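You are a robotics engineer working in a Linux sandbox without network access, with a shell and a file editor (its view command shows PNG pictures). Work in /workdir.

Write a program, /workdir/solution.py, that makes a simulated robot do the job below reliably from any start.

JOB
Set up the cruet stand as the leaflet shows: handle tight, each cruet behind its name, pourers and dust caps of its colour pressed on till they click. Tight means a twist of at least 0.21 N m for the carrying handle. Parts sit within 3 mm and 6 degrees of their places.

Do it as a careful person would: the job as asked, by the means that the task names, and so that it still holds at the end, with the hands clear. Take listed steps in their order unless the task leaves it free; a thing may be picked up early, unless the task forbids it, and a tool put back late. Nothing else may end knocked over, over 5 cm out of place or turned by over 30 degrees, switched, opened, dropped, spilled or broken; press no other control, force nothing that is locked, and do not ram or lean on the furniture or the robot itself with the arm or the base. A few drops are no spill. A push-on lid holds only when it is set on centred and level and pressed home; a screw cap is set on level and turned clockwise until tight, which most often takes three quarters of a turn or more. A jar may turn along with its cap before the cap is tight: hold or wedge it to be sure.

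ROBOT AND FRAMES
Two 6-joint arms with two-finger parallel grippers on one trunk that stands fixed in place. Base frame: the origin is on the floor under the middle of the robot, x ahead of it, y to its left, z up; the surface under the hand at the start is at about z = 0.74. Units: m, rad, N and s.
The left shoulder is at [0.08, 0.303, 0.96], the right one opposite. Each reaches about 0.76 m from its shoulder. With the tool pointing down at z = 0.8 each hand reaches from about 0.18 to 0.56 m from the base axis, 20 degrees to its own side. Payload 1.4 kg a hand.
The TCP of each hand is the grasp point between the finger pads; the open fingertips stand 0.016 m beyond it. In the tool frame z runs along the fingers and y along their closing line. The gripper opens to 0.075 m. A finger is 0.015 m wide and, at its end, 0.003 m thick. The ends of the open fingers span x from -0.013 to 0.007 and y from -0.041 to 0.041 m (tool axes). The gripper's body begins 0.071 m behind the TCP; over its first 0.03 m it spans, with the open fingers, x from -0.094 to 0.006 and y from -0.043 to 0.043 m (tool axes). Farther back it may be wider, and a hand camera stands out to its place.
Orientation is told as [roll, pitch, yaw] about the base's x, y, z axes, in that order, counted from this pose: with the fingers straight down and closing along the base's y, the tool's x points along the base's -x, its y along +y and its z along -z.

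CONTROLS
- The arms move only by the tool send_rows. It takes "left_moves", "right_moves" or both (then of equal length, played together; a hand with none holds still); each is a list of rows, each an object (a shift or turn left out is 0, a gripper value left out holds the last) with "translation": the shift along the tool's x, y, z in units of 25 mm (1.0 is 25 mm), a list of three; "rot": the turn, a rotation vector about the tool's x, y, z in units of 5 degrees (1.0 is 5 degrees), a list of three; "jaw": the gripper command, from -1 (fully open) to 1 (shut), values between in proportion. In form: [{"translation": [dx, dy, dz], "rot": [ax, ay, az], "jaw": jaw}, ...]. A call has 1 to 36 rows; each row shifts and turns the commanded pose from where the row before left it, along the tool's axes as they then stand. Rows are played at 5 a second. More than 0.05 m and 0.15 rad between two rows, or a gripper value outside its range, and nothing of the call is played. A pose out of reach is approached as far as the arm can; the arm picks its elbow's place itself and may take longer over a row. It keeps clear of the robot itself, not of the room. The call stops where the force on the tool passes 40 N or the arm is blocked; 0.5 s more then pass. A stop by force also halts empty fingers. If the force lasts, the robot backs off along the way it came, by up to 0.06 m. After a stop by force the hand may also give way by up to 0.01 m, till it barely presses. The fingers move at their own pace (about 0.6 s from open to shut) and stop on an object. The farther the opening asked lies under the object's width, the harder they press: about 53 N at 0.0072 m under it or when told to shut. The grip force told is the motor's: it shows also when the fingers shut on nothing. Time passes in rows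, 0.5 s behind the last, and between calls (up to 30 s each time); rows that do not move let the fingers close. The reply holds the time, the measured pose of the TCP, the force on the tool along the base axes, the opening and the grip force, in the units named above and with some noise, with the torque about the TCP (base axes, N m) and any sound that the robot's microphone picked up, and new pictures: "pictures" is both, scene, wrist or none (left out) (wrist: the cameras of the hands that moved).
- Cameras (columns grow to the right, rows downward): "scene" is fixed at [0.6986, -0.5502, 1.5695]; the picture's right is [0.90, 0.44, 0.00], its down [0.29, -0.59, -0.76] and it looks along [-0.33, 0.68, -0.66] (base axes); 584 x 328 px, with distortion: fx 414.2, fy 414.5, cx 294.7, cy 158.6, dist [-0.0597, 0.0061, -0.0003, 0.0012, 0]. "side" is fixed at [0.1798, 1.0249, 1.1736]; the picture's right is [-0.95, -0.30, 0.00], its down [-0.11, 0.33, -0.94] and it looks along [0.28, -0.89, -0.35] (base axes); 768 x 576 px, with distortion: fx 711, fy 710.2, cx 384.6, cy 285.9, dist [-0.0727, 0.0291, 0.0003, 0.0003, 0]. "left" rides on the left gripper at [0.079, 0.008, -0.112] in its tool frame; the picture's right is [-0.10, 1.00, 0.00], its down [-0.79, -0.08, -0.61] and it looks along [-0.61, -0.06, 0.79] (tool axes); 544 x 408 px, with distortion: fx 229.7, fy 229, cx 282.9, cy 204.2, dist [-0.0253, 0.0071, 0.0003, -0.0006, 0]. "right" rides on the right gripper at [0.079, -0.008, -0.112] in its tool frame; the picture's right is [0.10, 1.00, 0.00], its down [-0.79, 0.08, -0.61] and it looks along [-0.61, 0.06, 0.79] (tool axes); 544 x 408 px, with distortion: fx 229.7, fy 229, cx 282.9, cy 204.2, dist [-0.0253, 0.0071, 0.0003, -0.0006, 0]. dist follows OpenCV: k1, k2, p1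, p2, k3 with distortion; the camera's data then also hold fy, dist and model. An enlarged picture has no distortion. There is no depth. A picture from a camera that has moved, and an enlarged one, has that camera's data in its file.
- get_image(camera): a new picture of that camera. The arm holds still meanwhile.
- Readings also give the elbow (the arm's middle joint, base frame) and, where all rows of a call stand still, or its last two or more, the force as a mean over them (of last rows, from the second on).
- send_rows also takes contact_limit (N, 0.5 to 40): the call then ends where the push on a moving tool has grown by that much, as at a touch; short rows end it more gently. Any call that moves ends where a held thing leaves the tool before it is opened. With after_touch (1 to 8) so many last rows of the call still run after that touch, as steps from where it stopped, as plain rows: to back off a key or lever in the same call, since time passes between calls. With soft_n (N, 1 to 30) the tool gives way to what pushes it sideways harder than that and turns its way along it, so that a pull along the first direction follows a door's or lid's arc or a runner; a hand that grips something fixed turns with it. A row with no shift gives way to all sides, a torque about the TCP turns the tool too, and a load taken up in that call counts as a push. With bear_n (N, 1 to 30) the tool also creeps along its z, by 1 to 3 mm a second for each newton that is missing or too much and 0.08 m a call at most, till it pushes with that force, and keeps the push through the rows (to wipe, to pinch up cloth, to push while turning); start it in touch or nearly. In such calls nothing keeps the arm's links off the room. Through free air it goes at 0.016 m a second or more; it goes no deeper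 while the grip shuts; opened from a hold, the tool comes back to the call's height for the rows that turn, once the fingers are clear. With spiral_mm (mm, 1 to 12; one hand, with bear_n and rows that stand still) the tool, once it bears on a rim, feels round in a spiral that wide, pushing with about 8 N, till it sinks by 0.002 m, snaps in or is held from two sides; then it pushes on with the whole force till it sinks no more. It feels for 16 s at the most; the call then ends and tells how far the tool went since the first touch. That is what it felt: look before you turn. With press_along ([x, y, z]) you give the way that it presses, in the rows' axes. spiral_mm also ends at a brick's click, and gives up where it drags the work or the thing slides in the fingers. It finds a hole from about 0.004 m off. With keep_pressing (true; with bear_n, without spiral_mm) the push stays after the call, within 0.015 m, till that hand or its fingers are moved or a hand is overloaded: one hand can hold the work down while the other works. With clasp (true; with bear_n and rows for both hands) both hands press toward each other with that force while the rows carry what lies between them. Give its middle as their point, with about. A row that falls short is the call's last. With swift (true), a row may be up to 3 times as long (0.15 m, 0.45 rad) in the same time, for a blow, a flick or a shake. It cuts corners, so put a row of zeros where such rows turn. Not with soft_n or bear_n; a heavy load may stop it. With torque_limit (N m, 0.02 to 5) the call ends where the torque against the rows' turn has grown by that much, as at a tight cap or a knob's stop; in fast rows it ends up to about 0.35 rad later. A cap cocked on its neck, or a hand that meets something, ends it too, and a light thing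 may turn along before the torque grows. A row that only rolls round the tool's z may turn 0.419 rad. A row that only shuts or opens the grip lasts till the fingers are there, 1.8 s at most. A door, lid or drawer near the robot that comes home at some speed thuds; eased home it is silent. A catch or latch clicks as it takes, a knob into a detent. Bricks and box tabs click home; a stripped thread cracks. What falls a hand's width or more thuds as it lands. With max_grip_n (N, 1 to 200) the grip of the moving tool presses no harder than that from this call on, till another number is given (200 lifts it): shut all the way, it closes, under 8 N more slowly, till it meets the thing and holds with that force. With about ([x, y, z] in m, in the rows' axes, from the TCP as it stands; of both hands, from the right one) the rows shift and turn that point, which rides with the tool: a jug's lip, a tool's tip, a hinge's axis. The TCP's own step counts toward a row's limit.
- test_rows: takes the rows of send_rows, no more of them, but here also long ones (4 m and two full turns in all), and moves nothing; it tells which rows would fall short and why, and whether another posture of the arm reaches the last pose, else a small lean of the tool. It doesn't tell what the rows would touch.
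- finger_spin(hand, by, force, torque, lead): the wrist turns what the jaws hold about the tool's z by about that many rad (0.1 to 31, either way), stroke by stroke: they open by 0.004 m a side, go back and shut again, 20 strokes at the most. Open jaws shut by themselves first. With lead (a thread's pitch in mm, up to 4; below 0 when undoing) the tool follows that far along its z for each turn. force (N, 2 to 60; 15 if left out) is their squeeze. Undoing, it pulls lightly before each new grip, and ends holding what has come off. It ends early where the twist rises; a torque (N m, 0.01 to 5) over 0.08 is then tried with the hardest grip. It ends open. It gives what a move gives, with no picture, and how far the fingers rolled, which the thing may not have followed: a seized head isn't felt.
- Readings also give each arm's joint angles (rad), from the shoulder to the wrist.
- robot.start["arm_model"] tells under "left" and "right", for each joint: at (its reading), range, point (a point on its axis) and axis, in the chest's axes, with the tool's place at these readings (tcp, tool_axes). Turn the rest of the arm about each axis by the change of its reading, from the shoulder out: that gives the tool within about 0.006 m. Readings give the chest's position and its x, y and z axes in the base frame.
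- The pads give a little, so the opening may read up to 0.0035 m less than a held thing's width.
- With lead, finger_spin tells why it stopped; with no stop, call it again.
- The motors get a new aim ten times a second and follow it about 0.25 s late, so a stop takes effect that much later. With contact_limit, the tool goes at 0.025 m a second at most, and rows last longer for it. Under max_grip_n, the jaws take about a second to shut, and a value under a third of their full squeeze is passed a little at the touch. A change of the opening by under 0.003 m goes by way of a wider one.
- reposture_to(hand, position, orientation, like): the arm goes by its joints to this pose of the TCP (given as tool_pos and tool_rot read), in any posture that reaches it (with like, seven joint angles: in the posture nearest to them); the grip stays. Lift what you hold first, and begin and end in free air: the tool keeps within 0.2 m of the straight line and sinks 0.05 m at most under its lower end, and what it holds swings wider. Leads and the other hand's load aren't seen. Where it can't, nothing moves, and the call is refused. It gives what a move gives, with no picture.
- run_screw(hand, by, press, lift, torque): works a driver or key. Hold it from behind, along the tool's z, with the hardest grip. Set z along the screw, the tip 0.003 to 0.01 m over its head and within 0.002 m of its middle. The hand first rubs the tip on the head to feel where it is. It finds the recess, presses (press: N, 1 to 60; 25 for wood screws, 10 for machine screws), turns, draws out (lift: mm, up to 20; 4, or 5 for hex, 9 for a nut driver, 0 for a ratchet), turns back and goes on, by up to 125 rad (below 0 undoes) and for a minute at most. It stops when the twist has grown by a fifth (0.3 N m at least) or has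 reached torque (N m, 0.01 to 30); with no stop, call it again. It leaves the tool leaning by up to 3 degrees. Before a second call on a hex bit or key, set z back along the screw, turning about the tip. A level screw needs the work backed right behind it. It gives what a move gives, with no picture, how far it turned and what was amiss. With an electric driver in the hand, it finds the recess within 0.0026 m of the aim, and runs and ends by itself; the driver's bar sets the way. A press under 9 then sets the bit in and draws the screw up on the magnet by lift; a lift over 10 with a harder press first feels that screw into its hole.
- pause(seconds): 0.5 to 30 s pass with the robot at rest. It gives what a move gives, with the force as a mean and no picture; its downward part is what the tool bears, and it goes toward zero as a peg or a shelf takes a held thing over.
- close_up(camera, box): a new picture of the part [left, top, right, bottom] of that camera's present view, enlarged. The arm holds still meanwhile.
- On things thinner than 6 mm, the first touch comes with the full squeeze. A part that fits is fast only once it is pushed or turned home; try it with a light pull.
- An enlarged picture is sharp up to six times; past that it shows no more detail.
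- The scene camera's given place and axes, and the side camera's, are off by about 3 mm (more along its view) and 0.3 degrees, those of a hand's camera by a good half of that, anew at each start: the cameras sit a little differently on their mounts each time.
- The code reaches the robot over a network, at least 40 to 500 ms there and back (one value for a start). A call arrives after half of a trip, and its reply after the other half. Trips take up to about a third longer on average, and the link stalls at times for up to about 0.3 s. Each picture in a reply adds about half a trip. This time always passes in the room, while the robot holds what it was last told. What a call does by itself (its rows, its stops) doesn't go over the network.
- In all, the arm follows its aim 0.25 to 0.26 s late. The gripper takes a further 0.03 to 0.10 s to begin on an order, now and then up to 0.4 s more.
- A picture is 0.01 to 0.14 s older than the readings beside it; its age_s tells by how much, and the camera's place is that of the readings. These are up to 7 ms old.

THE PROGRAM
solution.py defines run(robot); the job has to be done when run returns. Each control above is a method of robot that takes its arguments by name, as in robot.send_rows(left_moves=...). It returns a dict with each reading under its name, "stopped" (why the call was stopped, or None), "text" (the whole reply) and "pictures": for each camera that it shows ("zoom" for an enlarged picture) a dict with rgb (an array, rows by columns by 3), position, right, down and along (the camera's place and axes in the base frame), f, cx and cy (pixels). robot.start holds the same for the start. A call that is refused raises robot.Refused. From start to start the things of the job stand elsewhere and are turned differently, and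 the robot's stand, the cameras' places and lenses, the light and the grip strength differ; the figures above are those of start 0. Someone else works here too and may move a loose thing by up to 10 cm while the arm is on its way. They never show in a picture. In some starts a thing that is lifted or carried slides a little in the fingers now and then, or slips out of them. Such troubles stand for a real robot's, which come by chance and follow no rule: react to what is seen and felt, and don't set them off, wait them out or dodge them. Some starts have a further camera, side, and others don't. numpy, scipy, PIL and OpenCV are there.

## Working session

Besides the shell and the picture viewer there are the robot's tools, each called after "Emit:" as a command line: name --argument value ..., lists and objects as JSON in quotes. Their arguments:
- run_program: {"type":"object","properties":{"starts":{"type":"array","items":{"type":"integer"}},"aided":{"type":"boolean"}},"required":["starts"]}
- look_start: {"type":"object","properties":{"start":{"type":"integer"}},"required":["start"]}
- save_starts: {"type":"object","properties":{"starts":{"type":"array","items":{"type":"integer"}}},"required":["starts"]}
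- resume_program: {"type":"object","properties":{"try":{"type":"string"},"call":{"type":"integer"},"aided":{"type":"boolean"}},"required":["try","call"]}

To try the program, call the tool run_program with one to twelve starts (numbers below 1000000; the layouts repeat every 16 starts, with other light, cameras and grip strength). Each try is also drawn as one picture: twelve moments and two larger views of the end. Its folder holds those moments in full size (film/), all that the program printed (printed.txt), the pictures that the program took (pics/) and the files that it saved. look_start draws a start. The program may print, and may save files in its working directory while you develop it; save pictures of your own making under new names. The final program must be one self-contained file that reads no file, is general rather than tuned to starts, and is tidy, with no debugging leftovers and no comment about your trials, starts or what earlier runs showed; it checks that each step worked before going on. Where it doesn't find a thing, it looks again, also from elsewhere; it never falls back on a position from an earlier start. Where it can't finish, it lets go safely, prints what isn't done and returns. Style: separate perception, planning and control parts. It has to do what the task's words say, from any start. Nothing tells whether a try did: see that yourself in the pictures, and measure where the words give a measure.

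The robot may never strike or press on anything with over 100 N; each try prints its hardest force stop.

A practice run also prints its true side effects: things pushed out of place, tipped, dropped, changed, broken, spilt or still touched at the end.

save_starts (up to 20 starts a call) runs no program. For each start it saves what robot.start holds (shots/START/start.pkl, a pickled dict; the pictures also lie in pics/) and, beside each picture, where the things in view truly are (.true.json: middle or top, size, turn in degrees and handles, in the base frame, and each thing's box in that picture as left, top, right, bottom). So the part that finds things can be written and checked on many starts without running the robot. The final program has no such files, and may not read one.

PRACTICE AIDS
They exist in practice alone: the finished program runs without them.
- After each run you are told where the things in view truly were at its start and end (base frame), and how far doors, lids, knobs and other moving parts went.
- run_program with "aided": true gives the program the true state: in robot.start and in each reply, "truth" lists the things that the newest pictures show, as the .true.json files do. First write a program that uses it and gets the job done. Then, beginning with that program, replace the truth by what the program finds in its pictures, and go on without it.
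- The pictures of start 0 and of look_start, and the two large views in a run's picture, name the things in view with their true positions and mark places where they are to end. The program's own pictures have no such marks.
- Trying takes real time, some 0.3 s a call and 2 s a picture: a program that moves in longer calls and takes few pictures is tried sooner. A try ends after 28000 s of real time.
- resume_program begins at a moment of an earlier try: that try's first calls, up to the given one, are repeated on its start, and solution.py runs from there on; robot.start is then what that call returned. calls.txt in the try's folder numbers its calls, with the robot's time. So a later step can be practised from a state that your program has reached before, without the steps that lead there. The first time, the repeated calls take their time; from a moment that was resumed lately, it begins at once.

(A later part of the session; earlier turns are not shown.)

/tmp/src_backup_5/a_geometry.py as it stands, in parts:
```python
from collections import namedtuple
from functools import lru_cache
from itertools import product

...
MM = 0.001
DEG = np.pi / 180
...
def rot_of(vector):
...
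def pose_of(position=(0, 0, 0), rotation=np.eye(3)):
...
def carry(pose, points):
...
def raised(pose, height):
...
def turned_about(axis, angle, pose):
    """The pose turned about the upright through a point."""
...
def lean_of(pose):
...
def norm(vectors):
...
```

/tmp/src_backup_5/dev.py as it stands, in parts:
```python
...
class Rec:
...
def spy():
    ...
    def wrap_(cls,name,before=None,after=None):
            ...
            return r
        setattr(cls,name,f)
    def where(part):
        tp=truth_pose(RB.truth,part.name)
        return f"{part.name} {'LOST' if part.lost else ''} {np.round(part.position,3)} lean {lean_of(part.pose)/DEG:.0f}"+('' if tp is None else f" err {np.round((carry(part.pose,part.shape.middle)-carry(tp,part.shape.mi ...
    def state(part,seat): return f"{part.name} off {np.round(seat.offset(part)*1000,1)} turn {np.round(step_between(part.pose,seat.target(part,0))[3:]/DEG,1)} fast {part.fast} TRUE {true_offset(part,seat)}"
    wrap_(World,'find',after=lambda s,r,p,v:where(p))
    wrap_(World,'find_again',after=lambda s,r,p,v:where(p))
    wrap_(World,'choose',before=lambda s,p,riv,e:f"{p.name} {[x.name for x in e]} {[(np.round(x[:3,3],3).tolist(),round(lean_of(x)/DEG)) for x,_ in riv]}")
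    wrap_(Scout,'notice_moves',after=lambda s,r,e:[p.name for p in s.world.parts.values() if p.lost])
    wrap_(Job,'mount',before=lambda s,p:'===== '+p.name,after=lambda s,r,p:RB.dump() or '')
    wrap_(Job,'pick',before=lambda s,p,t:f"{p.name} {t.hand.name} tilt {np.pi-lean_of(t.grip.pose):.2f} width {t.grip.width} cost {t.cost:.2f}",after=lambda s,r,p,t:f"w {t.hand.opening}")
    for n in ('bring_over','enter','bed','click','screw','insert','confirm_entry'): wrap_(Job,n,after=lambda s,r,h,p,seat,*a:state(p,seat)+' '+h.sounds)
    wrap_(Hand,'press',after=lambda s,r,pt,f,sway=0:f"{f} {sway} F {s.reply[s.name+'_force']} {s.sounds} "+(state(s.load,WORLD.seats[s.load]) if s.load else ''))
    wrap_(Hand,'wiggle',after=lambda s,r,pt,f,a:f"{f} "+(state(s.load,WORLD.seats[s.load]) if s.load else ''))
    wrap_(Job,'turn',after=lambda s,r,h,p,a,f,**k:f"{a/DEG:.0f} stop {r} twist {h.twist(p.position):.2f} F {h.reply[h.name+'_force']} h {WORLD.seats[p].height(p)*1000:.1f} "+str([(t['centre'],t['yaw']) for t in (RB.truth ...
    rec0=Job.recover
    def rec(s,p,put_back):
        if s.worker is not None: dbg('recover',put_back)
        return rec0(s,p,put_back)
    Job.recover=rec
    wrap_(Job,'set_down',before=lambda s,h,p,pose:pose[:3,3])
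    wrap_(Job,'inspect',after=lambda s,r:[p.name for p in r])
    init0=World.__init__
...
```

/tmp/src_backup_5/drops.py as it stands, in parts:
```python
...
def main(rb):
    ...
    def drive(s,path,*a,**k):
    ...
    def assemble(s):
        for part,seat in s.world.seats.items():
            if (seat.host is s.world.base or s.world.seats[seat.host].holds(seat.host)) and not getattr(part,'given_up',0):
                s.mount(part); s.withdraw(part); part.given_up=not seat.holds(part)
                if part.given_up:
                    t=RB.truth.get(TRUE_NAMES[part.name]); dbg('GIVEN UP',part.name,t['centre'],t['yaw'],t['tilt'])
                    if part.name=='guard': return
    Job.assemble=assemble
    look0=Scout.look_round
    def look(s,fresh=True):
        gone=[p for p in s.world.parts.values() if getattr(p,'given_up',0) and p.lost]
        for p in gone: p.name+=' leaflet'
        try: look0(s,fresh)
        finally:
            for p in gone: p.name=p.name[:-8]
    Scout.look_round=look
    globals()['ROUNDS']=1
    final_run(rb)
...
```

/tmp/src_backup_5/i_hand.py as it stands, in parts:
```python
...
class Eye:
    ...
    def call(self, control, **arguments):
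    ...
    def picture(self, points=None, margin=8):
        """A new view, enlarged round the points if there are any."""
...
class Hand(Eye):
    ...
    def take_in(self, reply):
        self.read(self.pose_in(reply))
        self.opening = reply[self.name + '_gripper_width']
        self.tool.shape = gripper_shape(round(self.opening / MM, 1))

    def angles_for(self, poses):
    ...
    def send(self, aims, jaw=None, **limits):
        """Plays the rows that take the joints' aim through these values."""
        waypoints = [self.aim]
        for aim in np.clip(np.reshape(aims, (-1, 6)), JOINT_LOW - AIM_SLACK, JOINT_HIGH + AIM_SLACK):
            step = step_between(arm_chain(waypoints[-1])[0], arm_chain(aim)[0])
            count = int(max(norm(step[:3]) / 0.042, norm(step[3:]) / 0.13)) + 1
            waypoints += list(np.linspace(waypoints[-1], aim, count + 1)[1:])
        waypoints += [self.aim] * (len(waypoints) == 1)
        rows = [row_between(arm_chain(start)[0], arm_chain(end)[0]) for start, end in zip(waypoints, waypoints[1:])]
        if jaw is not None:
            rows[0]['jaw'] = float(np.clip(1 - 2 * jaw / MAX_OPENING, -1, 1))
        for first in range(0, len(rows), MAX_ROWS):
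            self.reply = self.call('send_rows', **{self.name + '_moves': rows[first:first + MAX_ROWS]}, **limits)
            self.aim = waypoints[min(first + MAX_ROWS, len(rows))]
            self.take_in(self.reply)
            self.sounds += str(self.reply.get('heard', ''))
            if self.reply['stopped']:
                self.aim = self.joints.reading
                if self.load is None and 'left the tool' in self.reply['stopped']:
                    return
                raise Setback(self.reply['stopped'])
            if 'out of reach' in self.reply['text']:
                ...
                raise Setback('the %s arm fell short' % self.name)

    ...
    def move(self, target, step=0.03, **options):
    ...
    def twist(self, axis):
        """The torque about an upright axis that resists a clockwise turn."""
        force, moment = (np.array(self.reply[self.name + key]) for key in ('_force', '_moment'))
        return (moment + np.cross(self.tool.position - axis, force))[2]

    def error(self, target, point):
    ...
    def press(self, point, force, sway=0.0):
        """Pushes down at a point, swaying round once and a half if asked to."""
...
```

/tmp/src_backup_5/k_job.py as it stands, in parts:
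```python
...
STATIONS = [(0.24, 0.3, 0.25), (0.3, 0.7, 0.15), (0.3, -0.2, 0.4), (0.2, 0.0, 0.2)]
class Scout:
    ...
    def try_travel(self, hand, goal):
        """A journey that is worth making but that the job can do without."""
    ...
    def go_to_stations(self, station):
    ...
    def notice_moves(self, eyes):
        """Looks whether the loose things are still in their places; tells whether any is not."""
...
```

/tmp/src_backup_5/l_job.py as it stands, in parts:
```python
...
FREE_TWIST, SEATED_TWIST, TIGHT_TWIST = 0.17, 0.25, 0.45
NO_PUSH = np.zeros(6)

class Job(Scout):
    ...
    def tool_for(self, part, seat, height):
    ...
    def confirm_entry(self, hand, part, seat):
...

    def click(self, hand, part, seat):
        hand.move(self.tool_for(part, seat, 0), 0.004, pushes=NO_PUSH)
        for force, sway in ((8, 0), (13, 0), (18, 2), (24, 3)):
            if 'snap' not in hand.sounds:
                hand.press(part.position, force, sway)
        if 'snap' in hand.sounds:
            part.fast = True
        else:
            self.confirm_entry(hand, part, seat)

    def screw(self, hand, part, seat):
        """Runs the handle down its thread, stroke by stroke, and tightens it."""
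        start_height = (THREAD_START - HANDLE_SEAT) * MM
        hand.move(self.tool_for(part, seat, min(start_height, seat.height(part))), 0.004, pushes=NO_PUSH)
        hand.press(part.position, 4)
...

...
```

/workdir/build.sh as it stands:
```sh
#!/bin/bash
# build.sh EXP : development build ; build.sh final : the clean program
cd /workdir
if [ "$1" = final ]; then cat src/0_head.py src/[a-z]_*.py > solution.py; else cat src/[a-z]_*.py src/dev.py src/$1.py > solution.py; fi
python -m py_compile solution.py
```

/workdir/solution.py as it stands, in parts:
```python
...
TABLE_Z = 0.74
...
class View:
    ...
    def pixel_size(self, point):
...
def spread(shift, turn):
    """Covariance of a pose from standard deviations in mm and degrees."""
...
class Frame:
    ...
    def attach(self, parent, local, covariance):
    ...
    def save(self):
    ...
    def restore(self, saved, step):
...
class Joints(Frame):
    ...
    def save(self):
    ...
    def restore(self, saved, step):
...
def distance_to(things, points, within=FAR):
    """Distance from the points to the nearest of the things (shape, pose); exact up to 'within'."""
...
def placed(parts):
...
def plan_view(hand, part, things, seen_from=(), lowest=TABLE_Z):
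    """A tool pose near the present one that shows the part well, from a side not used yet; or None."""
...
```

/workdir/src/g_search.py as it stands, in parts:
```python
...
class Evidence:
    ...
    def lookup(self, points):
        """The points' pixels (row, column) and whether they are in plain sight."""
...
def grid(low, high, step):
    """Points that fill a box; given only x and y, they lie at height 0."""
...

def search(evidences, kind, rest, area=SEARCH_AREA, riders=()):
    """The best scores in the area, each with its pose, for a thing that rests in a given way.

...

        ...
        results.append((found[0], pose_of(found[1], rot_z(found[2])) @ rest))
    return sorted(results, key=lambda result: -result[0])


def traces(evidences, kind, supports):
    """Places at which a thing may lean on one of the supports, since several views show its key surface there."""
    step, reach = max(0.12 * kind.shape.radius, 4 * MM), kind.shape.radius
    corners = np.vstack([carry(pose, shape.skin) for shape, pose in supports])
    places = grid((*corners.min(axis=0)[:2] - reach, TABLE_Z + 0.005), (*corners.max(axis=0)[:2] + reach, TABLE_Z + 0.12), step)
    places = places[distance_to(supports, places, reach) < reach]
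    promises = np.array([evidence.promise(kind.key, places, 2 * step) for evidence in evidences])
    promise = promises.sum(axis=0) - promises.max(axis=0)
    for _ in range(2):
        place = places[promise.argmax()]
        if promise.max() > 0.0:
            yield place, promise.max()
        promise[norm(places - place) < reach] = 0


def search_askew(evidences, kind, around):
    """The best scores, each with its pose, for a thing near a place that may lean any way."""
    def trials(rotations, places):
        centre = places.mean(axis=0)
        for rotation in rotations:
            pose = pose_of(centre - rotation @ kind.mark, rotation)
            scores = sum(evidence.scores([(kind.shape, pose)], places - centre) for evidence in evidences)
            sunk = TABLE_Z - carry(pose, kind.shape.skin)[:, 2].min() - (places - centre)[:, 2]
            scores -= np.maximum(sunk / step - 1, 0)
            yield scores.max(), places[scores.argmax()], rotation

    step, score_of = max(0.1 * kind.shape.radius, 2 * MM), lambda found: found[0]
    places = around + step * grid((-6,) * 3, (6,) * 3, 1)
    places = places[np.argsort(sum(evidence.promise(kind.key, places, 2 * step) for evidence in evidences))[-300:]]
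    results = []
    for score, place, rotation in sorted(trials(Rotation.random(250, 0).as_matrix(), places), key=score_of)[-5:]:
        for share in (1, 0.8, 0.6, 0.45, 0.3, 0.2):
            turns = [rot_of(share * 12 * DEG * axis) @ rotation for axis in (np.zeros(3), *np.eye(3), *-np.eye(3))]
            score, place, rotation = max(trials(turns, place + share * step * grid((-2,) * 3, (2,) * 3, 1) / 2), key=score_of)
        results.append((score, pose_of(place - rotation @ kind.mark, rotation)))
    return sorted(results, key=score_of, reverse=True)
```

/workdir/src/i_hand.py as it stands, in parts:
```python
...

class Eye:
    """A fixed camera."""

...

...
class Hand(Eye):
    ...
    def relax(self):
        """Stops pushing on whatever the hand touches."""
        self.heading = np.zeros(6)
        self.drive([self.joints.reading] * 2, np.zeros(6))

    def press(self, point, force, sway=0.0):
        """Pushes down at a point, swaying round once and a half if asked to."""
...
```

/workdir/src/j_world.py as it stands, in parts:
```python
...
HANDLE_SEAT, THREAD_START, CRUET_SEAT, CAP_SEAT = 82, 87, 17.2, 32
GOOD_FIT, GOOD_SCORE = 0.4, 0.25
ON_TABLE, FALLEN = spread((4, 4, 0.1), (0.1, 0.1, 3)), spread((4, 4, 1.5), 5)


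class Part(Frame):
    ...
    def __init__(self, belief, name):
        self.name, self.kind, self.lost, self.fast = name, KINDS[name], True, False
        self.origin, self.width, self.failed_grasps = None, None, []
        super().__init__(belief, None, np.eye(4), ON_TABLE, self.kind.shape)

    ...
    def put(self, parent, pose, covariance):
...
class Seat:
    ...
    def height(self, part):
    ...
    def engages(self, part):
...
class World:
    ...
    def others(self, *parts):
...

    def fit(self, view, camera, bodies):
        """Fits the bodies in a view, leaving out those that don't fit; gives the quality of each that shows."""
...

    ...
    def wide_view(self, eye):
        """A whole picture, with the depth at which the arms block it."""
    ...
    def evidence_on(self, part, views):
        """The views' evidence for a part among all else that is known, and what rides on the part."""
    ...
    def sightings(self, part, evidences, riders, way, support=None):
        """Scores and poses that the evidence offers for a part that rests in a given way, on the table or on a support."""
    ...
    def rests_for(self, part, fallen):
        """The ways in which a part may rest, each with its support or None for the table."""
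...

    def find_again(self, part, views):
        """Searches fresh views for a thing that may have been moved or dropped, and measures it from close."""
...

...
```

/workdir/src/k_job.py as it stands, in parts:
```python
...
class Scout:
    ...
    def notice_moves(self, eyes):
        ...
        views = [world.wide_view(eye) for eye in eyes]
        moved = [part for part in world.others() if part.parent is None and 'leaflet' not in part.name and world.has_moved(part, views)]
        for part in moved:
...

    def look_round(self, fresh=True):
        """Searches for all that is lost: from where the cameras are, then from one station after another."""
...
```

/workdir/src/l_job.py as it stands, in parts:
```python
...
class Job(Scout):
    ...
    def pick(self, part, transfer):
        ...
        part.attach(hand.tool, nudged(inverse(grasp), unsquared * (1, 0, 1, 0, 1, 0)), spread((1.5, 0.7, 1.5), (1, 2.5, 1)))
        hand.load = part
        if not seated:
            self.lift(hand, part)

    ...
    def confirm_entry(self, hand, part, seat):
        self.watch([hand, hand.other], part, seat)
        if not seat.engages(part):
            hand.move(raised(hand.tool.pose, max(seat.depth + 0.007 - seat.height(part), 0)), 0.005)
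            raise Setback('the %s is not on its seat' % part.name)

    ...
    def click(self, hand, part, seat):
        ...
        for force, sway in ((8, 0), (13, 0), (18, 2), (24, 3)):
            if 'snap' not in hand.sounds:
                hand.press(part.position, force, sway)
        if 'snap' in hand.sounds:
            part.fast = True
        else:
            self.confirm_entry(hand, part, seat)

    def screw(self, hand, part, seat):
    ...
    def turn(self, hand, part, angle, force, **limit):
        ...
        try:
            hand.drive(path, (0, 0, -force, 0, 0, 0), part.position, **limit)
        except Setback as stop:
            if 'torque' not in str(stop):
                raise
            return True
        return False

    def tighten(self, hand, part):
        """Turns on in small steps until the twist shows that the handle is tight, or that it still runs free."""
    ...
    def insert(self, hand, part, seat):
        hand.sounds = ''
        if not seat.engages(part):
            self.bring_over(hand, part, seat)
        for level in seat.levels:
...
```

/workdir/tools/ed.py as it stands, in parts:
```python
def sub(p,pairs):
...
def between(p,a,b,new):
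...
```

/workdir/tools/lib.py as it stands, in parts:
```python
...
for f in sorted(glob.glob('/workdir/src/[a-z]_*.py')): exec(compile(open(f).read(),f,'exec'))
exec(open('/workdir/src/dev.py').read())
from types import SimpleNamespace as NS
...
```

```bash
cd /workdir/tools && cat > /tmp/x.py <<'E'
from ed import *
between('src/g_search.py','def traces(',None,'''def traces(evidences, kind, supports):
    """Places where a thing may lean on one of the supports, since several views show its key surface there."""
    step, reach = max(0.12 * kind.shape.radius, 4 * MM), kind.shape.radius
    corners = np.vstack([carry(pose, shape.skin) for shape, pose in supports])[:, :2]
    places = grid((*corners.min(axis=0) - reach, TABLE_Z + 0.005), (*corners.max(axis=0) + reach, TABLE_Z + 0.12), step)
    places = places[distance_to(supports, places, reach) < reach]
    promises = np.array([evidence.promise(kind.key, places, 2 * step) for evidence in evidences])
    promise = promises.sum(axis=0) - promises.max(axis=0)
    for _ in range(2):
        place = places[promise.argmax()]
        if promise.max() > 0.15:
            yield place
        promise[norm(places - place) < 1.5 * reach] = 0


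def search_askew(evidences, kind, around):
    """The best scores, each with its pose, for a thing near a place that may lean any way."""
    step = max(0.1 * kind.shape.radius, 2 * MM)

    def ranked(rotations, places):
        centre, found = places.mean(axis=0), []
        for rotation in rotations:
            pose = pose_of(centre - rotation @ kind.mark, rotation)
            scores = sum(evidence.scores([(kind.shape, pose)], places - centre) for evidence in evidences)
            sunk = TABLE_Z - carry(pose, kind.shape.skin)[:, 2].min() - (places - centre)[:, 2]
            scores -= np.maximum(sunk / step - 1, 0)
            found.append((scores.max(), places[scores.argmax()], rotation))
        return best_first(found)

    places = around + step * grid((-6, -6, -6), (6, 6, 6), 1)
    places = places[np.argsort(sum(evidence.promise(kind.key, places, 2 * step) for evidence in evidences))[-300:]]
    rotations = Rotation.random(250, 0).as_matrix()
    if 'lying' not in kind.rests:
        rotations[rotations[:, 2, 2] < 0] *= (1, -1, -1)
    results = []
    for score, place, rotation in ranked(rotations, places)[:4]:
        for share in (1, 0.8, 0.6, 0.45, 0.3):
            turns = [rot_of(share * 12 * DEG * axis) @ rotation for axis in (np.zeros(3), *np.eye(3), *-np.eye(3))]
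            score, place, rotation = ranked(turns, place + share * step * grid((-1, -1, -1), (1, 1, 1), 0.5))[0]
        results.append((score, pose_of(place - rotation @ kind.mark, rotation)))
    return best_first(results)
''')
sub('src/g_search.py',[('''    return sorted(results, key=lambda result: -result[0])
''','''    return best_first(results)
'''),('''def search(evidences''','''def best_first(results):
    return sorted(results, key=lambda result: -result[0])


def search(evidences''')])
between('src/j_world.py','    def find_again(',None,'''    def guesses(self, part, evidences, riders):
        """Where a thing may be: where it was last, on its seat, at rest elsewhere, or leaning on something."""
        score = lambda pose: sum(evidence.scores([(part.shape, pose)], np.zeros((1, 3)))[0] for evidence in evidences)
        yield Guess(score(part.pose) + EXPECTED, part.pose, part.parent, FALLEN)
        seat, supports = self.seats.get(part), placed(thing for thing in self.others(part) if not thing.is_leaflet)
        if seat is not None and not seat.host.lost:
            pose = max((raised(seat.pose, height) for height in np.arange(0, seat.depth + 0.003, 0.003)), key=score)
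            yield Guess(score(pose) + EXPECTED, pose, seat.host, FALLEN)
        for rest in self.rests_for(part, fallen=True):
            for plainness, pose in self.sightings(part, evidences, riders, *rest):
                yield Guess(plainness, pose, None, ON_TABLE if lean_of(pose) < 0.5 else FALLEN)
                if lean_of(pose) > 0.5:
                    yield Guess(plainness, turned_about(carry(pose, part.shape.middle), np.pi, pose), None, FALLEN)
        for place in traces(evidences, part.kind, supports) if seat is not None and supports else ():
            for plainness, pose in search_askew(evidences, part.kind, place)[:3]:
                yield Guess(plainness, pose, None, ASKEW)

    def find_again(self, part, views):
        """Searches fresh views for a lost thing and measures it in enlarged ones. Tells whether it was at least
        glimpsed; it is then left with that pose."""
        evidences, riders = self.evidence_on(part, views)
        guesses = best_first(guess for guess in self.guesses(part, evidences, riders) if guess.score > GOOD_SCORE)
        glimpses = []
        while guesses and len(glimpses) < 4:
            middles = np.array([carry(guess.pose, part.shape.middle) for guess in guesses])
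            near = norm(middles - middles[0]) < part.shape.radius
            rivals, guesses = list(compress(guesses, near)), list(compress(guesses, ~near))
            skin = carry(rivals[0].pose, part.shape.skin)
            open_views = [evidence.view for evidence in evidences if evidence.lookup(skin)[2].mean() > 0.3]
            open_views.sort(key=lambda view: view.pixel_size(middles[0]))
            glimpses.append(self.examine(part, rivals, [view.eye for view in open_views]))
            if not part.lost:
                return True
        for trust, pose in best_first(glimpses):
            if trust > 0:
                part.attach(None, pose, FALLEN)
                return True
        return False

    def examine(self, part, rivals, eyes):
        """Fits rival guesses in the eyes' enlarged pictures and gives the best one's trust and pose.
        If the trust is high enough, the part is taken to be there."""
        points = np.vstack([carry(guess.pose, part.shape.skin) for guess in rivals])
        views = {eye: eye.picture(points, 12) for eye in eyes}
        outcomes, before = [], (part.parent, self.belief.save())
        for guess in rivals:
            part.put(guess.host, guess.pose, guess.doubt)
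            qualities = [quality for eye, view in views.items() for quality in self.fit(view, eye.camera, [part]).values()]
            trust = sum(qualities) - len(qualities) * (0.43 if guess.doubt is ASKEW else 0.35)
            outcomes.append((trust, part.pose, (guess.host, self.belief.save())))
            self.belief.restore(before[1])
        trust, pose, after = best_first(outcomes)[0]
        part.lost = trust < GOOD_TRUST
        part.parent, state = before if part.lost else after
        self.belief.restore(state)
        return trust, pose
''')
sub('src/j_world.py',[('''GOOD_FIT, GOOD_SCORE = 0.4, 0.25
ON_TABLE, FALLEN = spread((4, 4, 0.1), (0.1, 0.1, 3)), spread((4, 4, 1.5), 5)
''','''GOOD_FIT, GOOD_SCORE, GOOD_TRUST, EXPECTED = 0.4, 0.25, 0.5, 0.35
ON_TABLE, FALLEN, ASKEW = spread((4, 4, 0.1), (0.1, 0.1, 3)), spread((4, 4, 1.5), 5), spread(4, 8)

Guess = namedtuple('Guess', 'score pose host doubt')
'''),('''        self.origin, self.width, self.failed_grasps = None, None, []
''','''        self.is_leaflet, self.origin, self.width, self.failed_grasps = 'leaflet' in name, None, None, []
''')])
sub('src/a_geometry.py',[('from itertools import product','from itertools import compress, product')])
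between('src/k_job.py','    def look_round(',None,'''    def search_for_lost(self):
        """Searches fresh views for all that is lost; gives the things that were only glimpsed."""
        world = self.world
        views = [world.wide_view(eye) for eye in world.eyes]
        return [part for part in world.missing() if world.find_again(part, views) and part.lost]

    def look_closer(self, part):
        for hand in self.world.hands:
            if hand.load is None:
                self.try_travel(hand, plan_view(hand, part, self.world.others(), [hand.camera.position], lowest=0.94))

    def look_round(self, fresh=True):
        """Searches for all that is lost: from where the cameras are, then from one station after another."""
        if fresh:
            self.notice_moves(self.world.eyes)
        for station in [None, *STATIONS]:
            if not self.world.missing():
                return
            if station is not None:
                self.go_to_stations(station)
            for part in self.search_for_lost():
                if part.lost:
                    self.look_closer(part)
                    self.search_for_lost()
''')
sub('src/k_job.py',[("part.parent is None and 'leaflet' not in part.name and","part.parent is None and not part.is_leaflet and")])
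sub('src/j_world.py',[('''    def fit(self, view, camera, bodies):''','''    def missing(self):
        return [part for part in self.parts.values() if part.lost and not part.is_leaflet]

    def fit(self, view, camera, bodies):''')])
# pressing
sub('src/i_hand.py',[('''        self.heading = np.zeros(6)
        self.drive([self.joints.reading] * len(pushes), pushes, point)
''','''        self.heading = np.zeros(6)
        with stopping_at('blocked'):
            self.drive([self.joints.reading] * len(pushes), pushes, point)
'''),('''class Eye:''','''@contextmanager
def stopping_at(reason):
    """Takes a stop for this reason as a proper end of the move."""
    try:
        yield
    except Setback as stop:
        if reason not in str(stop):
            raise


class Eye:''')])
sub('src/a_geometry.py',[('from functools','from contextlib import contextmanager\nfrom functools')])
sub('src/l_job.py',[('''        try:
            hand.drive(path, (0, 0, -force, 0, 0, 0), part.position, **limit)
        except Setback as stop:
            if 'torque' not in str(stop):
                raise
            return True
        return False
''','''        with stopping_at('torque'):
            hand.drive(path, (0, 0, -force, 0, 0, 0), part.position, **limit)
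            return False
        return True
'''),('''        if 'snap' in hand.sounds:
            part.fast = True
        else:
            self.confirm_entry(hand, part, seat)
''','''        if 'snap' not in hand.sounds:
            self.confirm_entry(hand, part, seat)
        part.fast = 'snap' in hand.sounds or seat.height(part) < 0.6 * MM
'''),('''        hand.sounds = ''
        if not seat.engages(part):
''','''        if not seat.engages(part):
'''),('''        hand.load = part
        if not seated:
''','''        hand.load, hand.sounds, part.fast = part, '', False
        if not seated:
''')])
sub('src/dev.py',[('''    wrap_(World,'choose',before=lambda s,p,riv,e:f"{p.name} {[x.name for x in e]} {[(np.round(x[:3,3],3).tolist(),round(lean_of(x)/DEG)) for x,_ in riv]}")''',
'''    wrap_(World,'examine',before=lambda s,p,riv,e:f"{p.name} {[x.name for x in e]} {[(round(float(g.score),2),np.round(g.pose[:3,3],3).tolist(),round(lean_of(g.pose)/DEG)) for g in riv]}",after=lambda s,r,*a:f"trust {r[0]:.2f} {np.round(r[1][:3,3],3)} {lean_of(r[1])/DEG:.0f}")
    wrap_(Scout,'look_closer',before=lambda s,p:p.name)''')])
between('src/drops.py',"    look0=Scout.look_round","    globals()",'''    miss0=World.missing
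    World.missing=lambda s:[p for p in miss0(s) if not getattr(p,'given_up',0)]
''')
E
PYTHONPATH=. python /tmp/x.py; cd /workdir; grep -h "^\[.*press ->" runs/014_*/dbg.txt | grep -v snap | grep 'pourer\|cap' | awk '{print $4,$5,$0}' | sed 's/\[[0-9]*\] press ->//; s/TRUE.*(/TRUE (/' | sort -n | awk '{print}' | cut -c1-150 | shuf -n 24 --random-source=solution.py | sort -n; echo; grep -h "^\[.*click ->" runs/014_*/dbg.txt | cut -c1-150 | head -12
```

```text
3 0  3 0 F [-1.0, -2.4, -1.0]  red cap off [ 0.3 -1.6  8.4] turn [ 1.8 -0.6 -0. ] fast False TRUE ([1.1, 0.1, 8.0], 3, -81.0)
3 0  3 0 F [-2.6, 0.6, 0.3]  green pourer off [-2.1  1.1  7.3] turn [ 0.7 -1.2 -0. ] fast False TRUE ([-0.6, -0.8, 8.0], 1, -39.0)
3 0  3 0 F [0.2, 0.5, -0.1]  red pourer off [-1.5 -1.2 10.5] turn [ 0.3 -1.  -0. ] fast False TRUE ([-0.9, 0.3, 10.0], 1, -170.0)
3 0  3 0 F [1.5, 0.7, 1.6]  green cap off [ 0.5  0.3 11.4] turn [ 0.6 -1.7  0. ] fast False TRUE ([0.1, 2.0, 13.0], 2, 145.0)
3 0  3 0 F [2.3, 0.0, 2.5]  red cap off [ 1.2  0.7 11.7] turn [-0.2 -0.6 -0. ] fast False TRUE ([2.1, -1.9, 13.0], 1, -70.0)
3 0  3 0 F [2.4, 1.3, 3.6]  red pourer off [ 0.7  0.9 14.3] turn [ 0.2 -0.4 -0. ] fast False TRUE ([3.6, 2.3, 16.0], 1, -39.0)
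3 0  3 0 F [2.6, -1.0, 1.9]  red pourer off [-2.7 -0.   7.3] turn [-1.1 -1.5  0. ] fast False TRUE ([0.1, 0.1, 8.0], 2, -123.0)
3 0  3 0 F [4.8, -1.8, 5.4]  red cap off [ 0.  -0.7 11.3] turn [-0.4 -1.   0. ] fast False TRUE ([3.0, -0.1, 13.0], 1, -148.0)
3 0  3 0 F [6.1, 2.8, 1.4]  green pourer off [-1.9  0.8  7.6] turn [ 0.7 -1.5  0. ] fast False TRUE ([0.4, -1.0, 8.0], 2, -64.0)
3 1.5  3 1.5 F [-2.3, 2.1, -0.7]  red pourer off [-3.3  2.3 10.3] turn [-1.2 -0.6 -0. ] fast False TRUE ([-1.4, 1.2, 10.0], 2, -84.0)
3 1.5  3 1.5 F [0.7, 1.1, 3.6]  red cap off [ 2.2  6.1 13.3] turn [-0.3  1.   0. ] fast False TRUE ([7.0, 3.1, 14.0], 1, 103.0)
3 1.5  3 1.5 F [1.3, 0.6, 0.3]  red pourer off [-3.6  0.9  8.2] turn [-1.6 -0.9  0. ] fast False TRUE ([0.6, 1.1, 7.0], 1, -166.0)
8 0  8 0 F [-0.3, -0.3, 4.8]  red pourer off [-1.9  1.9  0.2] turn [-0.6  0.  -0. ] fast False TRUE ([-1.4, 0.2, 1.0], 1, -84.0)
8 0  8 0 F [-0.3, -0.4, 7.1]  green pourer off [-0.7  0.7 -0.4] turn [-0.3  0.3 -0. ] fast False TRUE ([0.1, -0.3, 1.0], 0, -108.0)
8 0  8 0 F [-0.4, -2.2, 4.6]  green pourer off [-0.5  0.5 -0.5] turn [-0. -0. -0.] fast False TRUE ([-0.1, 0.2, 1.0], 0, -92.0)
8 0  8 0 F [-0.7, 1.7, 5.3]  green cap off [-1.2 -0.3 -0.3] turn [-0.2 -0.8 -0. ] fast False TRUE ([0.1, 0.1, 1.0], 0, 64.0)
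8 0  8 0 F [-0.8, 0.1, 5.5]  red pourer off [-1.6  0.5 -0.8] turn [-0.6 -0.1 -0. ] fast False TRUE ([-0.9, 0.1, 1.0], 0, -123.0)
8 0  8 0 F [-1.8, -1.6, 6.2]  red pourer off [0.4 0.3 0.5] turn [ 0.3 -0.2 -0. ] fast False TRUE ([0.3, 0.7, 1.0], 0, -17.0)
8 0  8 0 F [-5.0, -1.7, 4.4]  green pourer off [-1.2 -0.9 -1.2] turn [ 0.5 -0.4  0. ] fast False TRUE ([0.4, -1.0, 1.0], 0, -64.0)
8 0  8 0 F [-6.2, -2.5, 5.5]  red pourer off [-1.2 -2.5 -2. ] turn [ 0.5 -0.5 -0. ] fast False TRUE ([-0.3, 0.3, 1.0], 1, -38.0)
8 0  8 0 F [0.1, -0.4, 8.2]  green pourer off [-0.1 -0.2 -0.8] turn [ 0.  -0.3 -0. ] fast False TRUE ([1.3, 0.6, 1.0], 1, -98.0)
8 0  8 0 F [0.2, -0.5, 6.1]  red cap off [-2.7  2.1 -0.3] turn [-0.5 -0.2 -0. ] fast False TRUE ([-0.9, -0.0, 1.0], 0, 178.0)
8 0  8 0 F [1.5, 0.0, 7.7]  green cap off [-1.1 -0.3 -1.4] turn [ 0.3 -0.2  0. ] fast False TRUE ([-0.0, -0.0, 1.0], 0, -61.0)
18 2  18 2 F [0.3, 0.8, 17.7]  red cap off [  1.   10.6 -22.4] turn [-1.5  1.6  0. ] fast False TRUE ([7.0, 9.1, -20.0], 3, 104.0)

[324] click -> green pourer off [-1.5 -0.8 -2.9] turn [ 0.5 -0.3 -0. ] fast True TRUE ([0.4, 0.2, 0.0], 0, -39.0) snap
[368] click -> red pourer off [-1.7 -1.2 -1.9] turn [-0.5 -0.1 -0. ] fast True TRUE ([0.1, -0.7, 0.0], 1, -170.0) snap
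[405] click -> green cap off [-1.4  0.3 -2.4] turn [-0.4  0.1 -0. ] fast True TRUE ([0.1, 0.1, 0.0], 1, -27.0) snap
[469] click -> red cap off [ 0.5 -0.6 -0.8] turn [-0.2 -0.1 -0. ] fast True TRUE ([-0.0, -0.9, 0.0], 1, 92.0) snap
[413] click -> green pourer off [-0.4  2.1 -2.5] turn [ 0.7 -0.7  0. ] fast True TRUE ([1.1, 0.5, 0.0], 1, -78.0) snap
[450] click -> red pourer off [-3.9 -1.3 -4.3] turn [-1.3  0.4  0. ] fast True TRUE ([0.3, -0.0, 0.0], 1, -157.0) snap
[487] click -> green cap off [-2.2  0.4 -2.4] turn [-0.1 -1.1 -0. ] fast True TRUE ([0.1, 0.1, 0.0], 1, 64.0) snap
[526] click -> red cap off [-2.6 -0.7 -3.8] turn [ 0.1 -0.6 -0. ] fast True TRUE ([0.1, 0.1, 0.0], 1, -83.0) snap
[416] click -> green pourer off [-3.2 -1.5 -2.4] turn [ 0.9  0.  -0. ] fast True TRUE ([-1.0, 0.3, 0.0], 0, -29.0) snap
[460] click -> red pourer off [-3.4 -1.1 -4.3] turn [-1.2  0.1  0. ] fast True TRUE ([-1.4, -0.9, 0.0], 0, -166.0) snap
[508] click -> green cap off [-4.6  1.1 -2.1] turn [ 1.2 -0.6 -0. ] fast True TRUE ([0.0, 0.2, 0.0], 0, -66.0) snap
[572] click -> red cap off [-5.3 -5.2 -3.6] turn [-0.7 -1.2 -0. ] fast True TRUE ([-0.9, 0.1, 0.0], 1, -69.0) snap
```

```bash
cd /workdir/tools && cat > /tmp/x.py <<'E'
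from ed import *
between('src/l_job.py','    def click(','    def screw(','''    def click(self, hand, part, seat):
        """Presses until the part clicks. One that has clicked before takes the hardest push in silence."""
        hand.move(self.tool_for(part, seat, 0), 0.004, pushes=NO_PUSH)
        for force, sway in ((8, 0), (13, 0), (18, 2), (24, 3)):
            if 'snap' not in hand.sounds:
                hand.press(part.position, force, sway)
        if 'snap' in hand.sounds:
            part.fast = True
        else:
            borne = hand.force[2]
            self.confirm_entry(hand, part, seat)
            part.fast = borne > CLICK_FORCE and seat.height(part) < 1.5 * MM

''')
sub('src/l_job.py',[("NO_PUSH = np.zeros(6)","CLICK_FORCE, NO_PUSH = 19, np.zeros(6)")])
sub('src/i_hand.py',[('''        self.opening = reply[self.name + '_gripper_width']
''','''        self.opening = reply[self.name + '_gripper_width']
        self.force, self.moment = np.array(reply[self.name + '_force']), np.array(reply[self.name + '_moment'])
'''),('''        force, moment = (np.array(self.reply[self.name + key]) for key in ('_force', '_moment'))
        return (moment + np.cross(self.tool.position - axis, force))[2]
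''','''        return (self.moment + np.cross(self.tool.position - axis, self.force))[2]
'''),('''            self.reply = self.call('send_rows\'''','''            reply = self.call('send_rows\''''),('self.reply','reply')])
sub('src/dev.py',[("s.reply[s.name+'_force']","s.force"),("h.reply[h.name+'_force']","h.force")])
E
PYTHONPATH=. python /tmp/x.py; cd /workdir; grep -n "reply" src/*.py | grep -v "i_hand\|exp"; grep -h "press -> 24" runs/01[346]_*/dbg.txt | cut -c1-150 | head -20;  grep -h "click ->.*snap" runs/01[346]_*/dbg.txt | wc -l; for f in 8 13 18 24; do echo $f $(grep -h "press -> $f .*snap" runs/01[346]_*/dbg.txt | wc -l); done
```

```text
[480] press -> 24 3 F [-0.9, 0.0, 19.7]  red cap off [ 4.5  9.  -0.1] turn [-0.6 -0.3 -0. ] fast False TRUE ([-6.9, 8.1, 4.0], 1, -97.0)
[448] press -> 24 3 F [-2.4, 1.2, 23.1]  red cap off [ -0.9   8.3 -25.5] turn [-1.7  1.3 -0. ] fast False TRUE ([7.0, 9.1, -20.0], 3, 104.0)
[1239] press -> 24 3 F [0.6, 0.5, 23.4]  red cap off [-3.9  0.7 -5.6] turn [ 0.  -0.5  0. ] fast False TRUE ([-0.0, -0.0, 0.0], 0, 146.0)
[1269] press -> 24 3 F [-1.9, 1.1, 21.8]  red cap off [ 0.4 -0.3 -3.2] turn [ 0.  -0.3 -0. ] fast False TRUE ([-0.1, 0.1, 0.0], 0, 147.0)
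[1296] press -> 24 3 F [-0.2, 0.7, 22.2]  red cap off [-1.5  0.3 -5.9] turn [-0.7 -1.   0. ] fast False TRUE ([-0.1, 0.1, 0.0], 1, 147.0)
[1324] press -> 24 3 F [-1.1, -0.5, 23.2]  red cap off [-1.9  1.5 -6. ] turn [-0.6 -1.   0. ] fast False TRUE ([-0.2, 0.1, 0.0], 0, 147.0)
[1351] press -> 24 3 F [-1.8, 1.2, 22.0]  red cap off [-1.6  0.7 -5.3] turn [-0.1 -0.6  0. ] fast False TRUE ([-0.2, 0.1, 0.0], 0, 147.0)
[1379] press -> 24 3 F [0.0, 0.9, 21.8]  red cap off [-0.8  0.5 -5. ] turn [-0.6 -0.6  0. ] fast False TRUE ([-0.2, 0.1, 0.0], 0, 148.0)
119
8 4
13 114
18 1
24 0
```

```bash
cd /workdir && ./build.sh drops && python tools/smoke.py; ls -d /workdir/runs/016_start56/*; grep -n "DROPPED" runs/016_start5[1468]/dbg.txt | cut -c1-160
```

```text
replayed 45 calls
/workdir/runs/016_start56/calls.txt
/workdir/runs/016_start56/dbg.txt
/workdir/runs/016_start56/film
/workdir/runs/016_start56/film.png
/workdir/runs/016_start56/fit
/workdir/runs/016_start56/log.pkl
/workdir/runs/016_start56/meta.pkl
/workdir/runs/016_start56/pics
/workdir/runs/016_start56/printed.txt
/workdir/runs/016_start56/solution.py
runs/016_start51/dbg.txt:70:[109] DROPPED handle from [ 0.53 -0.28  0.84] to [0.57, -0.251, 0.767] 162.0 103 
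runs/016_start51/dbg.txt:203:[243] DROPPED red cruet from [0.57 0.24 0.82] to [0.567, 0.243, 0.804] -116.0 0 
runs/016_start51/dbg.txt:264:[365] DROPPED red pourer from [ 0.55 -0.08  0.96] to [0.597, -0.071, 0.754] -52.0 90 
runs/016_start51/dbg.txt:335:[496] DROPPED green cap from [ 0.43 -0.01  0.92] to [0.425, -0.045, 0.751] -91.0 0 thud
runs/016_start51/dbg.txt:394:[590] DROPPED red cap from [ 0.4  -0.09  0.89] to [0.383, -0.127, 0.751] -123.0 0 thud
runs/016_start54/dbg.txt:32:[43] DROPPED guard from [0.41 0.12 0.91] to [0.383, 0.145, 0.789] -90.0 46 
runs/016_start56/dbg.txt:54:[84] DROPPED handle from [ 0.36 -0.    0.86] to [0.381, -0.035, 0.8] -54.0 0 thud
runs/016_start56/dbg.txt:139:[268] DROPPED red cruet from [0.45 0.22 0.82] to [0.354, 0.139, 0.762] -164.0 90 
runs/016_start56/dbg.txt:188:[354] DROPPED green pourer from [ 0.43 -0.05  0.85] to [0.45, -0.056, 0.789] -92.0 28 
runs/016_start56/dbg.txt:264:[428] DROPPED red pourer from [ 0.33 -0.04  0.94] to [0.386, -0.082, 0.759] 175.0 68 thud
runs/016_start58/dbg.txt:32:[45] DROPPED guard from [0.29 0.22 0.87] to [0.295, 0.222, 0.746] -89.0 0 
runs/016_start58/dbg.txt:74:[119] DROPPED handle from [ 0.46 -0.16  0.86] to [0.445, -0.207, 0.828] -81.0 0 
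runs/016_start58/dbg.txt:144:[330] DROPPED green cruet from [0.49 0.15 0.83] to [0.44, 0.209, 0.804] -32.0 0 
runs/016_start58/dbg.txt:188:[419] DROPPED red cruet from [0.52 0.28 0.86] to [0.533, 0.326, 0.804] 73.0 0 thud
runs/016_start58/dbg.txt:232:[513] DROPPED green pourer from [ 0.45 -0.15  0.84] to [0.435, -0.163, 0.789] -104.0 27 
runs/016_start58/dbg.txt:681:[970] DROPPED red pourer from [ 0.38 -0.05  0.86] to [0.412, -0.015, 0.754] 1.0 90 
runs/016_start58/dbg.txt:734:[1084] DROPPED red cap from [ 0.5  -0.14  0.87] to [0.546, -0.158, 0.747] 115.0 90 
```

Emit:
run_program --starts '[54,56,51,58]' --aided true

```text
start 54: the program ran to its end; ended at 1271 s after 730 calls; force stops 1, the hardest at 42 N; side effects: none; picture: runs/017_start54/film.png
truly, at the start (base frame, m): marble base middle [0.407, 0.118, 0.787], turned -84.0 degrees; walnut guard middle [0.275, 0.263, 0.746], turned -86.0 degrees; oil cruet middle [0.464, 0.301, 0.804], turned -49.0 degrees; vinegar cruet middle [0.402, 0.389, 0.804], turned -53.0 degrees; carrying handle middle [0.431, -0.182, 0.806], turned -108.0 degrees; green pourer middle [0.45, -0.125, 0.783], turned -108.0 degrees; green dust cap middle [0.264, -0.051, 0.751], turned -60.0 degrees; red pourer middle [0.467, -0.07, 0.783], turned -108.0 degrees; red dust cap middle [0.233, 0.001, 0.751], turned -67.0 degrees; green name slat middle [0.28, -0.448, 0.749], turned -90.0 degrees; long dark slat middle [0.335, -0.448, 0.749], turned -90.0 degrees; long dark slat middle [0.225, -0.448, 0.749], turned -90.0 degrees; long dark slat middle [0.39, -0.448, 0.749], turned -90.0 degrees; long pale slat middle [0.445, -0.448, 0.749], turned -90.0 degrees; long dark slat middle [0.5, -0.448, 0.749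], turned -90.0 degrees; floor board middle [0.287, -0.673, 0.747], turned -90.0 degrees
truly, at the end (base frame, m): marble base middle [0.406, 0.118, 0.787], turned -82.0 degrees; walnut guard middle [0.415, 0.119, 0.816], turned -82.0 degrees; oil cruet middle [0.41, 0.166, 0.82], turned 17.0 degrees; vinegar cruet middle [0.421, 0.072, 0.82], turned 138.0 degrees; carrying handle middle [0.415, 0.119, 0.882], turned 119.0 degrees; green pourer middle [0.41, 0.166, 0.899], turned -163.0 degrees; green dust cap middle [0.41, 0.166, 0.927], turned 57.0 degrees; red pourer middle [0.421, 0.072, 0.899], turned -20.0 degrees; red dust cap middle [0.421, 0.072, 0.927], turned 174.0 degrees; peg block middle [0.449, -0.126, 0.754], turned -108.0 degrees; green name slat middle [0.28, -0.448, 0.749], turned -90.0 degrees; long dark slat middle [0.335, -0.448, 0.749], turned -90.0 degrees; long dark slat middle [0.225, -0.448, 0.749], turned -90.0 degrees; long dark slat middle [0.39, -0.448, 0.749], turned -90.0 degrees; long pale slat middle [0.445, -0.448, 0.749], turned -90.0 degrees; leaflet middle [0.619, 0.13, 0.873], turned -90.0 degrees
guard: the held thing left the tool (deliberate)
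handle: the held thing left the tool (deliberate)
green cruet: stopped in row 7 (left hand): the force on the tool passed its limit at 42 N (the readings are from after the stop); the commanded pose is now the measured one
red cruet: the red cruet is not where it was
red cruet: the held thing left the tool (deliberate)
red cruet: the red cruet has been put down anew
green cap: the held thing left the tool (deliberate)
red cap: the held thing left the tool (deliberate)
The cruet stand is set up.

start 56: the program ran to its end; ended at 981 s after 533 calls; force stops 0; side effects: none; picture: runs/017_start56/film.png
truly, at the start (base frame, m): marble base middle [0.299, 0.046, 0.787], turned -82.0 degrees; walnut guard middle [0.286, 0.307, 0.746], turned -69.0 degrees; oil cruet middle [0.439, 0.262, 0.804], turned -167.0 degrees; vinegar cruet middle [0.512, 0.377, 0.804], turned -122.0 degrees; carrying handle middle [0.44, -0.114, 0.806], turned -91.0 degrees; green pourer middle [0.441, -0.054, 0.783], turned -91.0 degrees; green dust cap middle [0.33, -0.089, 0.751], turned -168.0 degrees; red pourer middle [0.442, 0.004, 0.783], turned -91.0 degrees; red dust cap middle [0.291, -0.149, 0.751], turned 104.0 degrees; peg block middle [0.441, -0.056, 0.754], turned -91.0 degrees; leaflet middle [0.6, 0.07, 0.873], turned -93.0 degrees; green name slat middle [0.28, -0.498, 0.749], turned -90.0 degrees; long dark slat middle [0.335, -0.498, 0.749], turned -90.0 degrees; long dark slat middle [0.225, -0.498, 0.749], turned -90.0 degrees; long dark slat middle [0.39, -0.498, 0.749], turned -90.0 degrees; long pale slat middle [0.445, -0.498, 0.749], turned -90.0 degrees
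truly, at the end (base frame, m): marble base middle [0.299, 0.046, 0.787], turned -82.0 degrees; walnut guard middle [0.307, 0.048, 0.816], turned -82.0 degrees; oil cruet middle [0.302, 0.094, 0.82], turned -99.0 degrees; vinegar cruet middle [0.512, 0.25, 0.799], turned -125.0 degrees; carrying handle middle [0.308, 0.047, 0.882], turned 73.0 degrees; green pourer middle [0.302, 0.094, 0.899], turned -54.0 degrees; green dust cap middle [0.302, 0.094, 0.927], turned -103.0 degrees; red pourer middle [0.442, 0.005, 0.783], turned -91.0 degrees; red dust cap middle [0.291, -0.149, 0.751], turned 104.0 degrees; peg block middle [0.441, -0.054, 0.754], turned -91.0 degrees; green name slat middle [0.28, -0.498, 0.749], turned -90.0 degrees; long dark slat middle [0.335, -0.498, 0.749], turned -90.0 degrees; long dark slat middle [0.225, -0.498, 0.749], turned -90.0 degrees; long dark slat middle [0.39, -0.498, 0.749], turned -90.0 degrees; long pale slat middle [0.445, -0.498, 0.749], turned -90.0 degrees; long dark slat middle [0.5, -0.498, 0.749], turned -90.0 degrees
handle: the held thing left the tool (deliberate)
red cruet: the held thing left the tool (deliberate)
green pourer: the held thing left the tool (deliberate)
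green cap: the held thing left the tool (deliberate)
Not done: red cruet, red pourer, red cap.

start 51: the program ran to its end; ended at 272 s after 119 calls; force stops 0; side effects: none; picture: runs/017_start51/film.png
truly, at the start (base frame, m): marble base middle [0.492, 0.035, 0.787], turned 84.0 degrees; walnut guard middle [0.367, 0.075, 0.746], turned 75.0 degrees; oil cruet middle [0.658, 0.215, 0.804], turned 160.0 degrees; vinegar cruet middle [0.567, 0.243, 0.804], turned -116.0 degrees; carrying handle middle [0.529, -0.28, 0.806], turned -101.0 degrees; green pourer middle [0.54, -0.221, 0.783], turned -101.0 degrees; green dust cap middle [0.432, -0.083, 0.751], turned -87.0 degrees; red pourer middle [0.55, -0.164, 0.783], turned -101.0 degrees; red dust cap middle [0.345, -0.215, 0.751], turned -130.0 degrees; peg block middle [0.539, -0.223, 0.754], turned -101.0 degrees; leaflet middle [0.717, -0.096, 0.873], turned -92.0 degrees; long dark slat middle [0.325, -0.548, 0.749], turned -90.0 degrees; green name slat middle [0.38, -0.548, 0.749], turned -90.0 degrees; long dark slat middle [0.435, -0.548, 0.749], turned -90.0 degrees; long dark slat middle [0.49, -0.548, 0.749], turned -90.0 degrees
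truly, at the end (base frame, m): marble base middle [0.492, 0.035, 0.787], turned 84.0 degrees; walnut guard middle [0.416, 0.052, 0.746], turned 84.0 degrees; oil cruet middle [0.658, 0.215, 0.804], turned 160.0 degrees; vinegar cruet middle [0.567, 0.243, 0.804], turned -116.0 degrees; carrying handle middle [0.529, -0.28, 0.806], turned -101.0 degrees; green pourer middle [0.54, -0.221, 0.783], turned -101.0 degrees; green dust cap middle [0.432, -0.083, 0.751], turned -87.0 degrees; red pourer middle [0.55, -0.164, 0.783], turned -101.0 degrees; red dust cap middle [0.345, -0.215, 0.751], turned -130.0 degrees; peg block middle [0.539, -0.223, 0.754], turned -101.0 degrees; long dark slat middle [0.325, -0.548, 0.749], turned -90.0 degrees; green name slat middle [0.38, -0.548, 0.749], turned -90.0 degrees
guard: stopped in row 3 (left hand): the held thing left the tool; the commanded pose is now the measured one
guard: stopped in row 8 (right hand): the held thing left the tool; the commanded pose is now the measured one
guard: the guard cannot be reached
guard: the guard cannot be reached
guard: the guard cannot be reached
Not done: guard, handle, green cruet, red cruet, green pourer, red pourer, green cap, red cap.

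start 58: the program ran to its end; ended at 1137 s after 759 calls; force stops 0; side effects: none; picture: runs/017_start58/film.png
truly, at the start (base frame, m): marble base middle [0.462, 0.058, 0.787], turned 131.0 degrees; walnut guard middle [0.297, 0.221, 0.746], turned -89.0 degrees; oil cruet middle [0.424, 0.249, 0.804], turned -30.0 degrees; vinegar cruet middle [0.548, 0.351, 0.804], turned 78.0 degrees; carrying handle middle [0.441, -0.233, 0.806], turned -89.0 degrees; green pourer middle [0.439, -0.173, 0.783], turned -89.0 degrees; green dust cap middle [0.298, -0.045, 0.751], turned -43.0 degrees; red pourer middle [0.438, -0.115, 0.783], turned -89.0 degrees; red dust cap middle [0.497, -0.136, 0.751], turned -1.0 degrees; peg block middle [0.439, -0.175, 0.754], turned -89.0 degrees; leaflet middle [0.679, 0.088, 0.873], turned -90.0 degrees; long dark slat middle [0.275, -0.498, 0.749], turned -90.0 degrees; green name slat middle [0.33, -0.498, 0.749], turned -90.0 degrees; long dark slat middle [0.385, -0.498, 0.749], turned -90.0 degrees; long dark slat middle [0.44, -0.498, 0.749], turned -90.0 degrees
truly, at the end (base frame, m): marble base middle [0.461, 0.058, 0.787], turned 132.0 degrees; walnut guard middle [0.454, 0.052, 0.816], turned -49.0 degrees; oil cruet middle [0.486, 0.016, 0.82], turned -15.0 degrees; vinegar cruet middle [0.423, 0.087, 0.82], turned 128.0 degrees; carrying handle middle [0.454, 0.052, 0.882], turned -111.0 degrees; green pourer middle [0.486, 0.016, 0.899], turned -94.0 degrees; green dust cap middle [0.486, 0.016, 0.927], turned 48.0 degrees; red pourer middle [0.423, 0.087, 0.899], turned -25.0 degrees; red dust cap middle [0.423, 0.087, 0.927], turned -107.0 degrees; peg block middle [0.438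, -0.175, 0.754], turned -88.0 degrees; long dark slat middle [0.275, -0.498, 0.749], turned -90.0 degrees; green name slat middle [0.33, -0.498, 0.749], turned -90.0 degrees; long dark slat middle [0.385, -0.498, 0.749], turned -90.0 degrees; long dark slat middle [0.44, -0.498, 0.749], turned -90.0 degrees; long pale slat middle [0.495, -0.498, 0.749], turned -90.0 degrees; leaflet middle [0.679, 0.088, 0.873], turned -90.0 degrees
guard: the guard is not where it was
guard: the held thing left the tool (deliberate)
handle: the held thing left the tool (deliberate)
green cruet: the held thing left the tool (deliberate)
red cruet: the held thing left the tool (deliberate)
green pourer: the held thing left the tool (deliberate)
red pourer: the held thing left the tool (deliberate)
red cap: the held thing left the tool (deliberate)
red cap: something has been moved
The cruet stand is set up.
```

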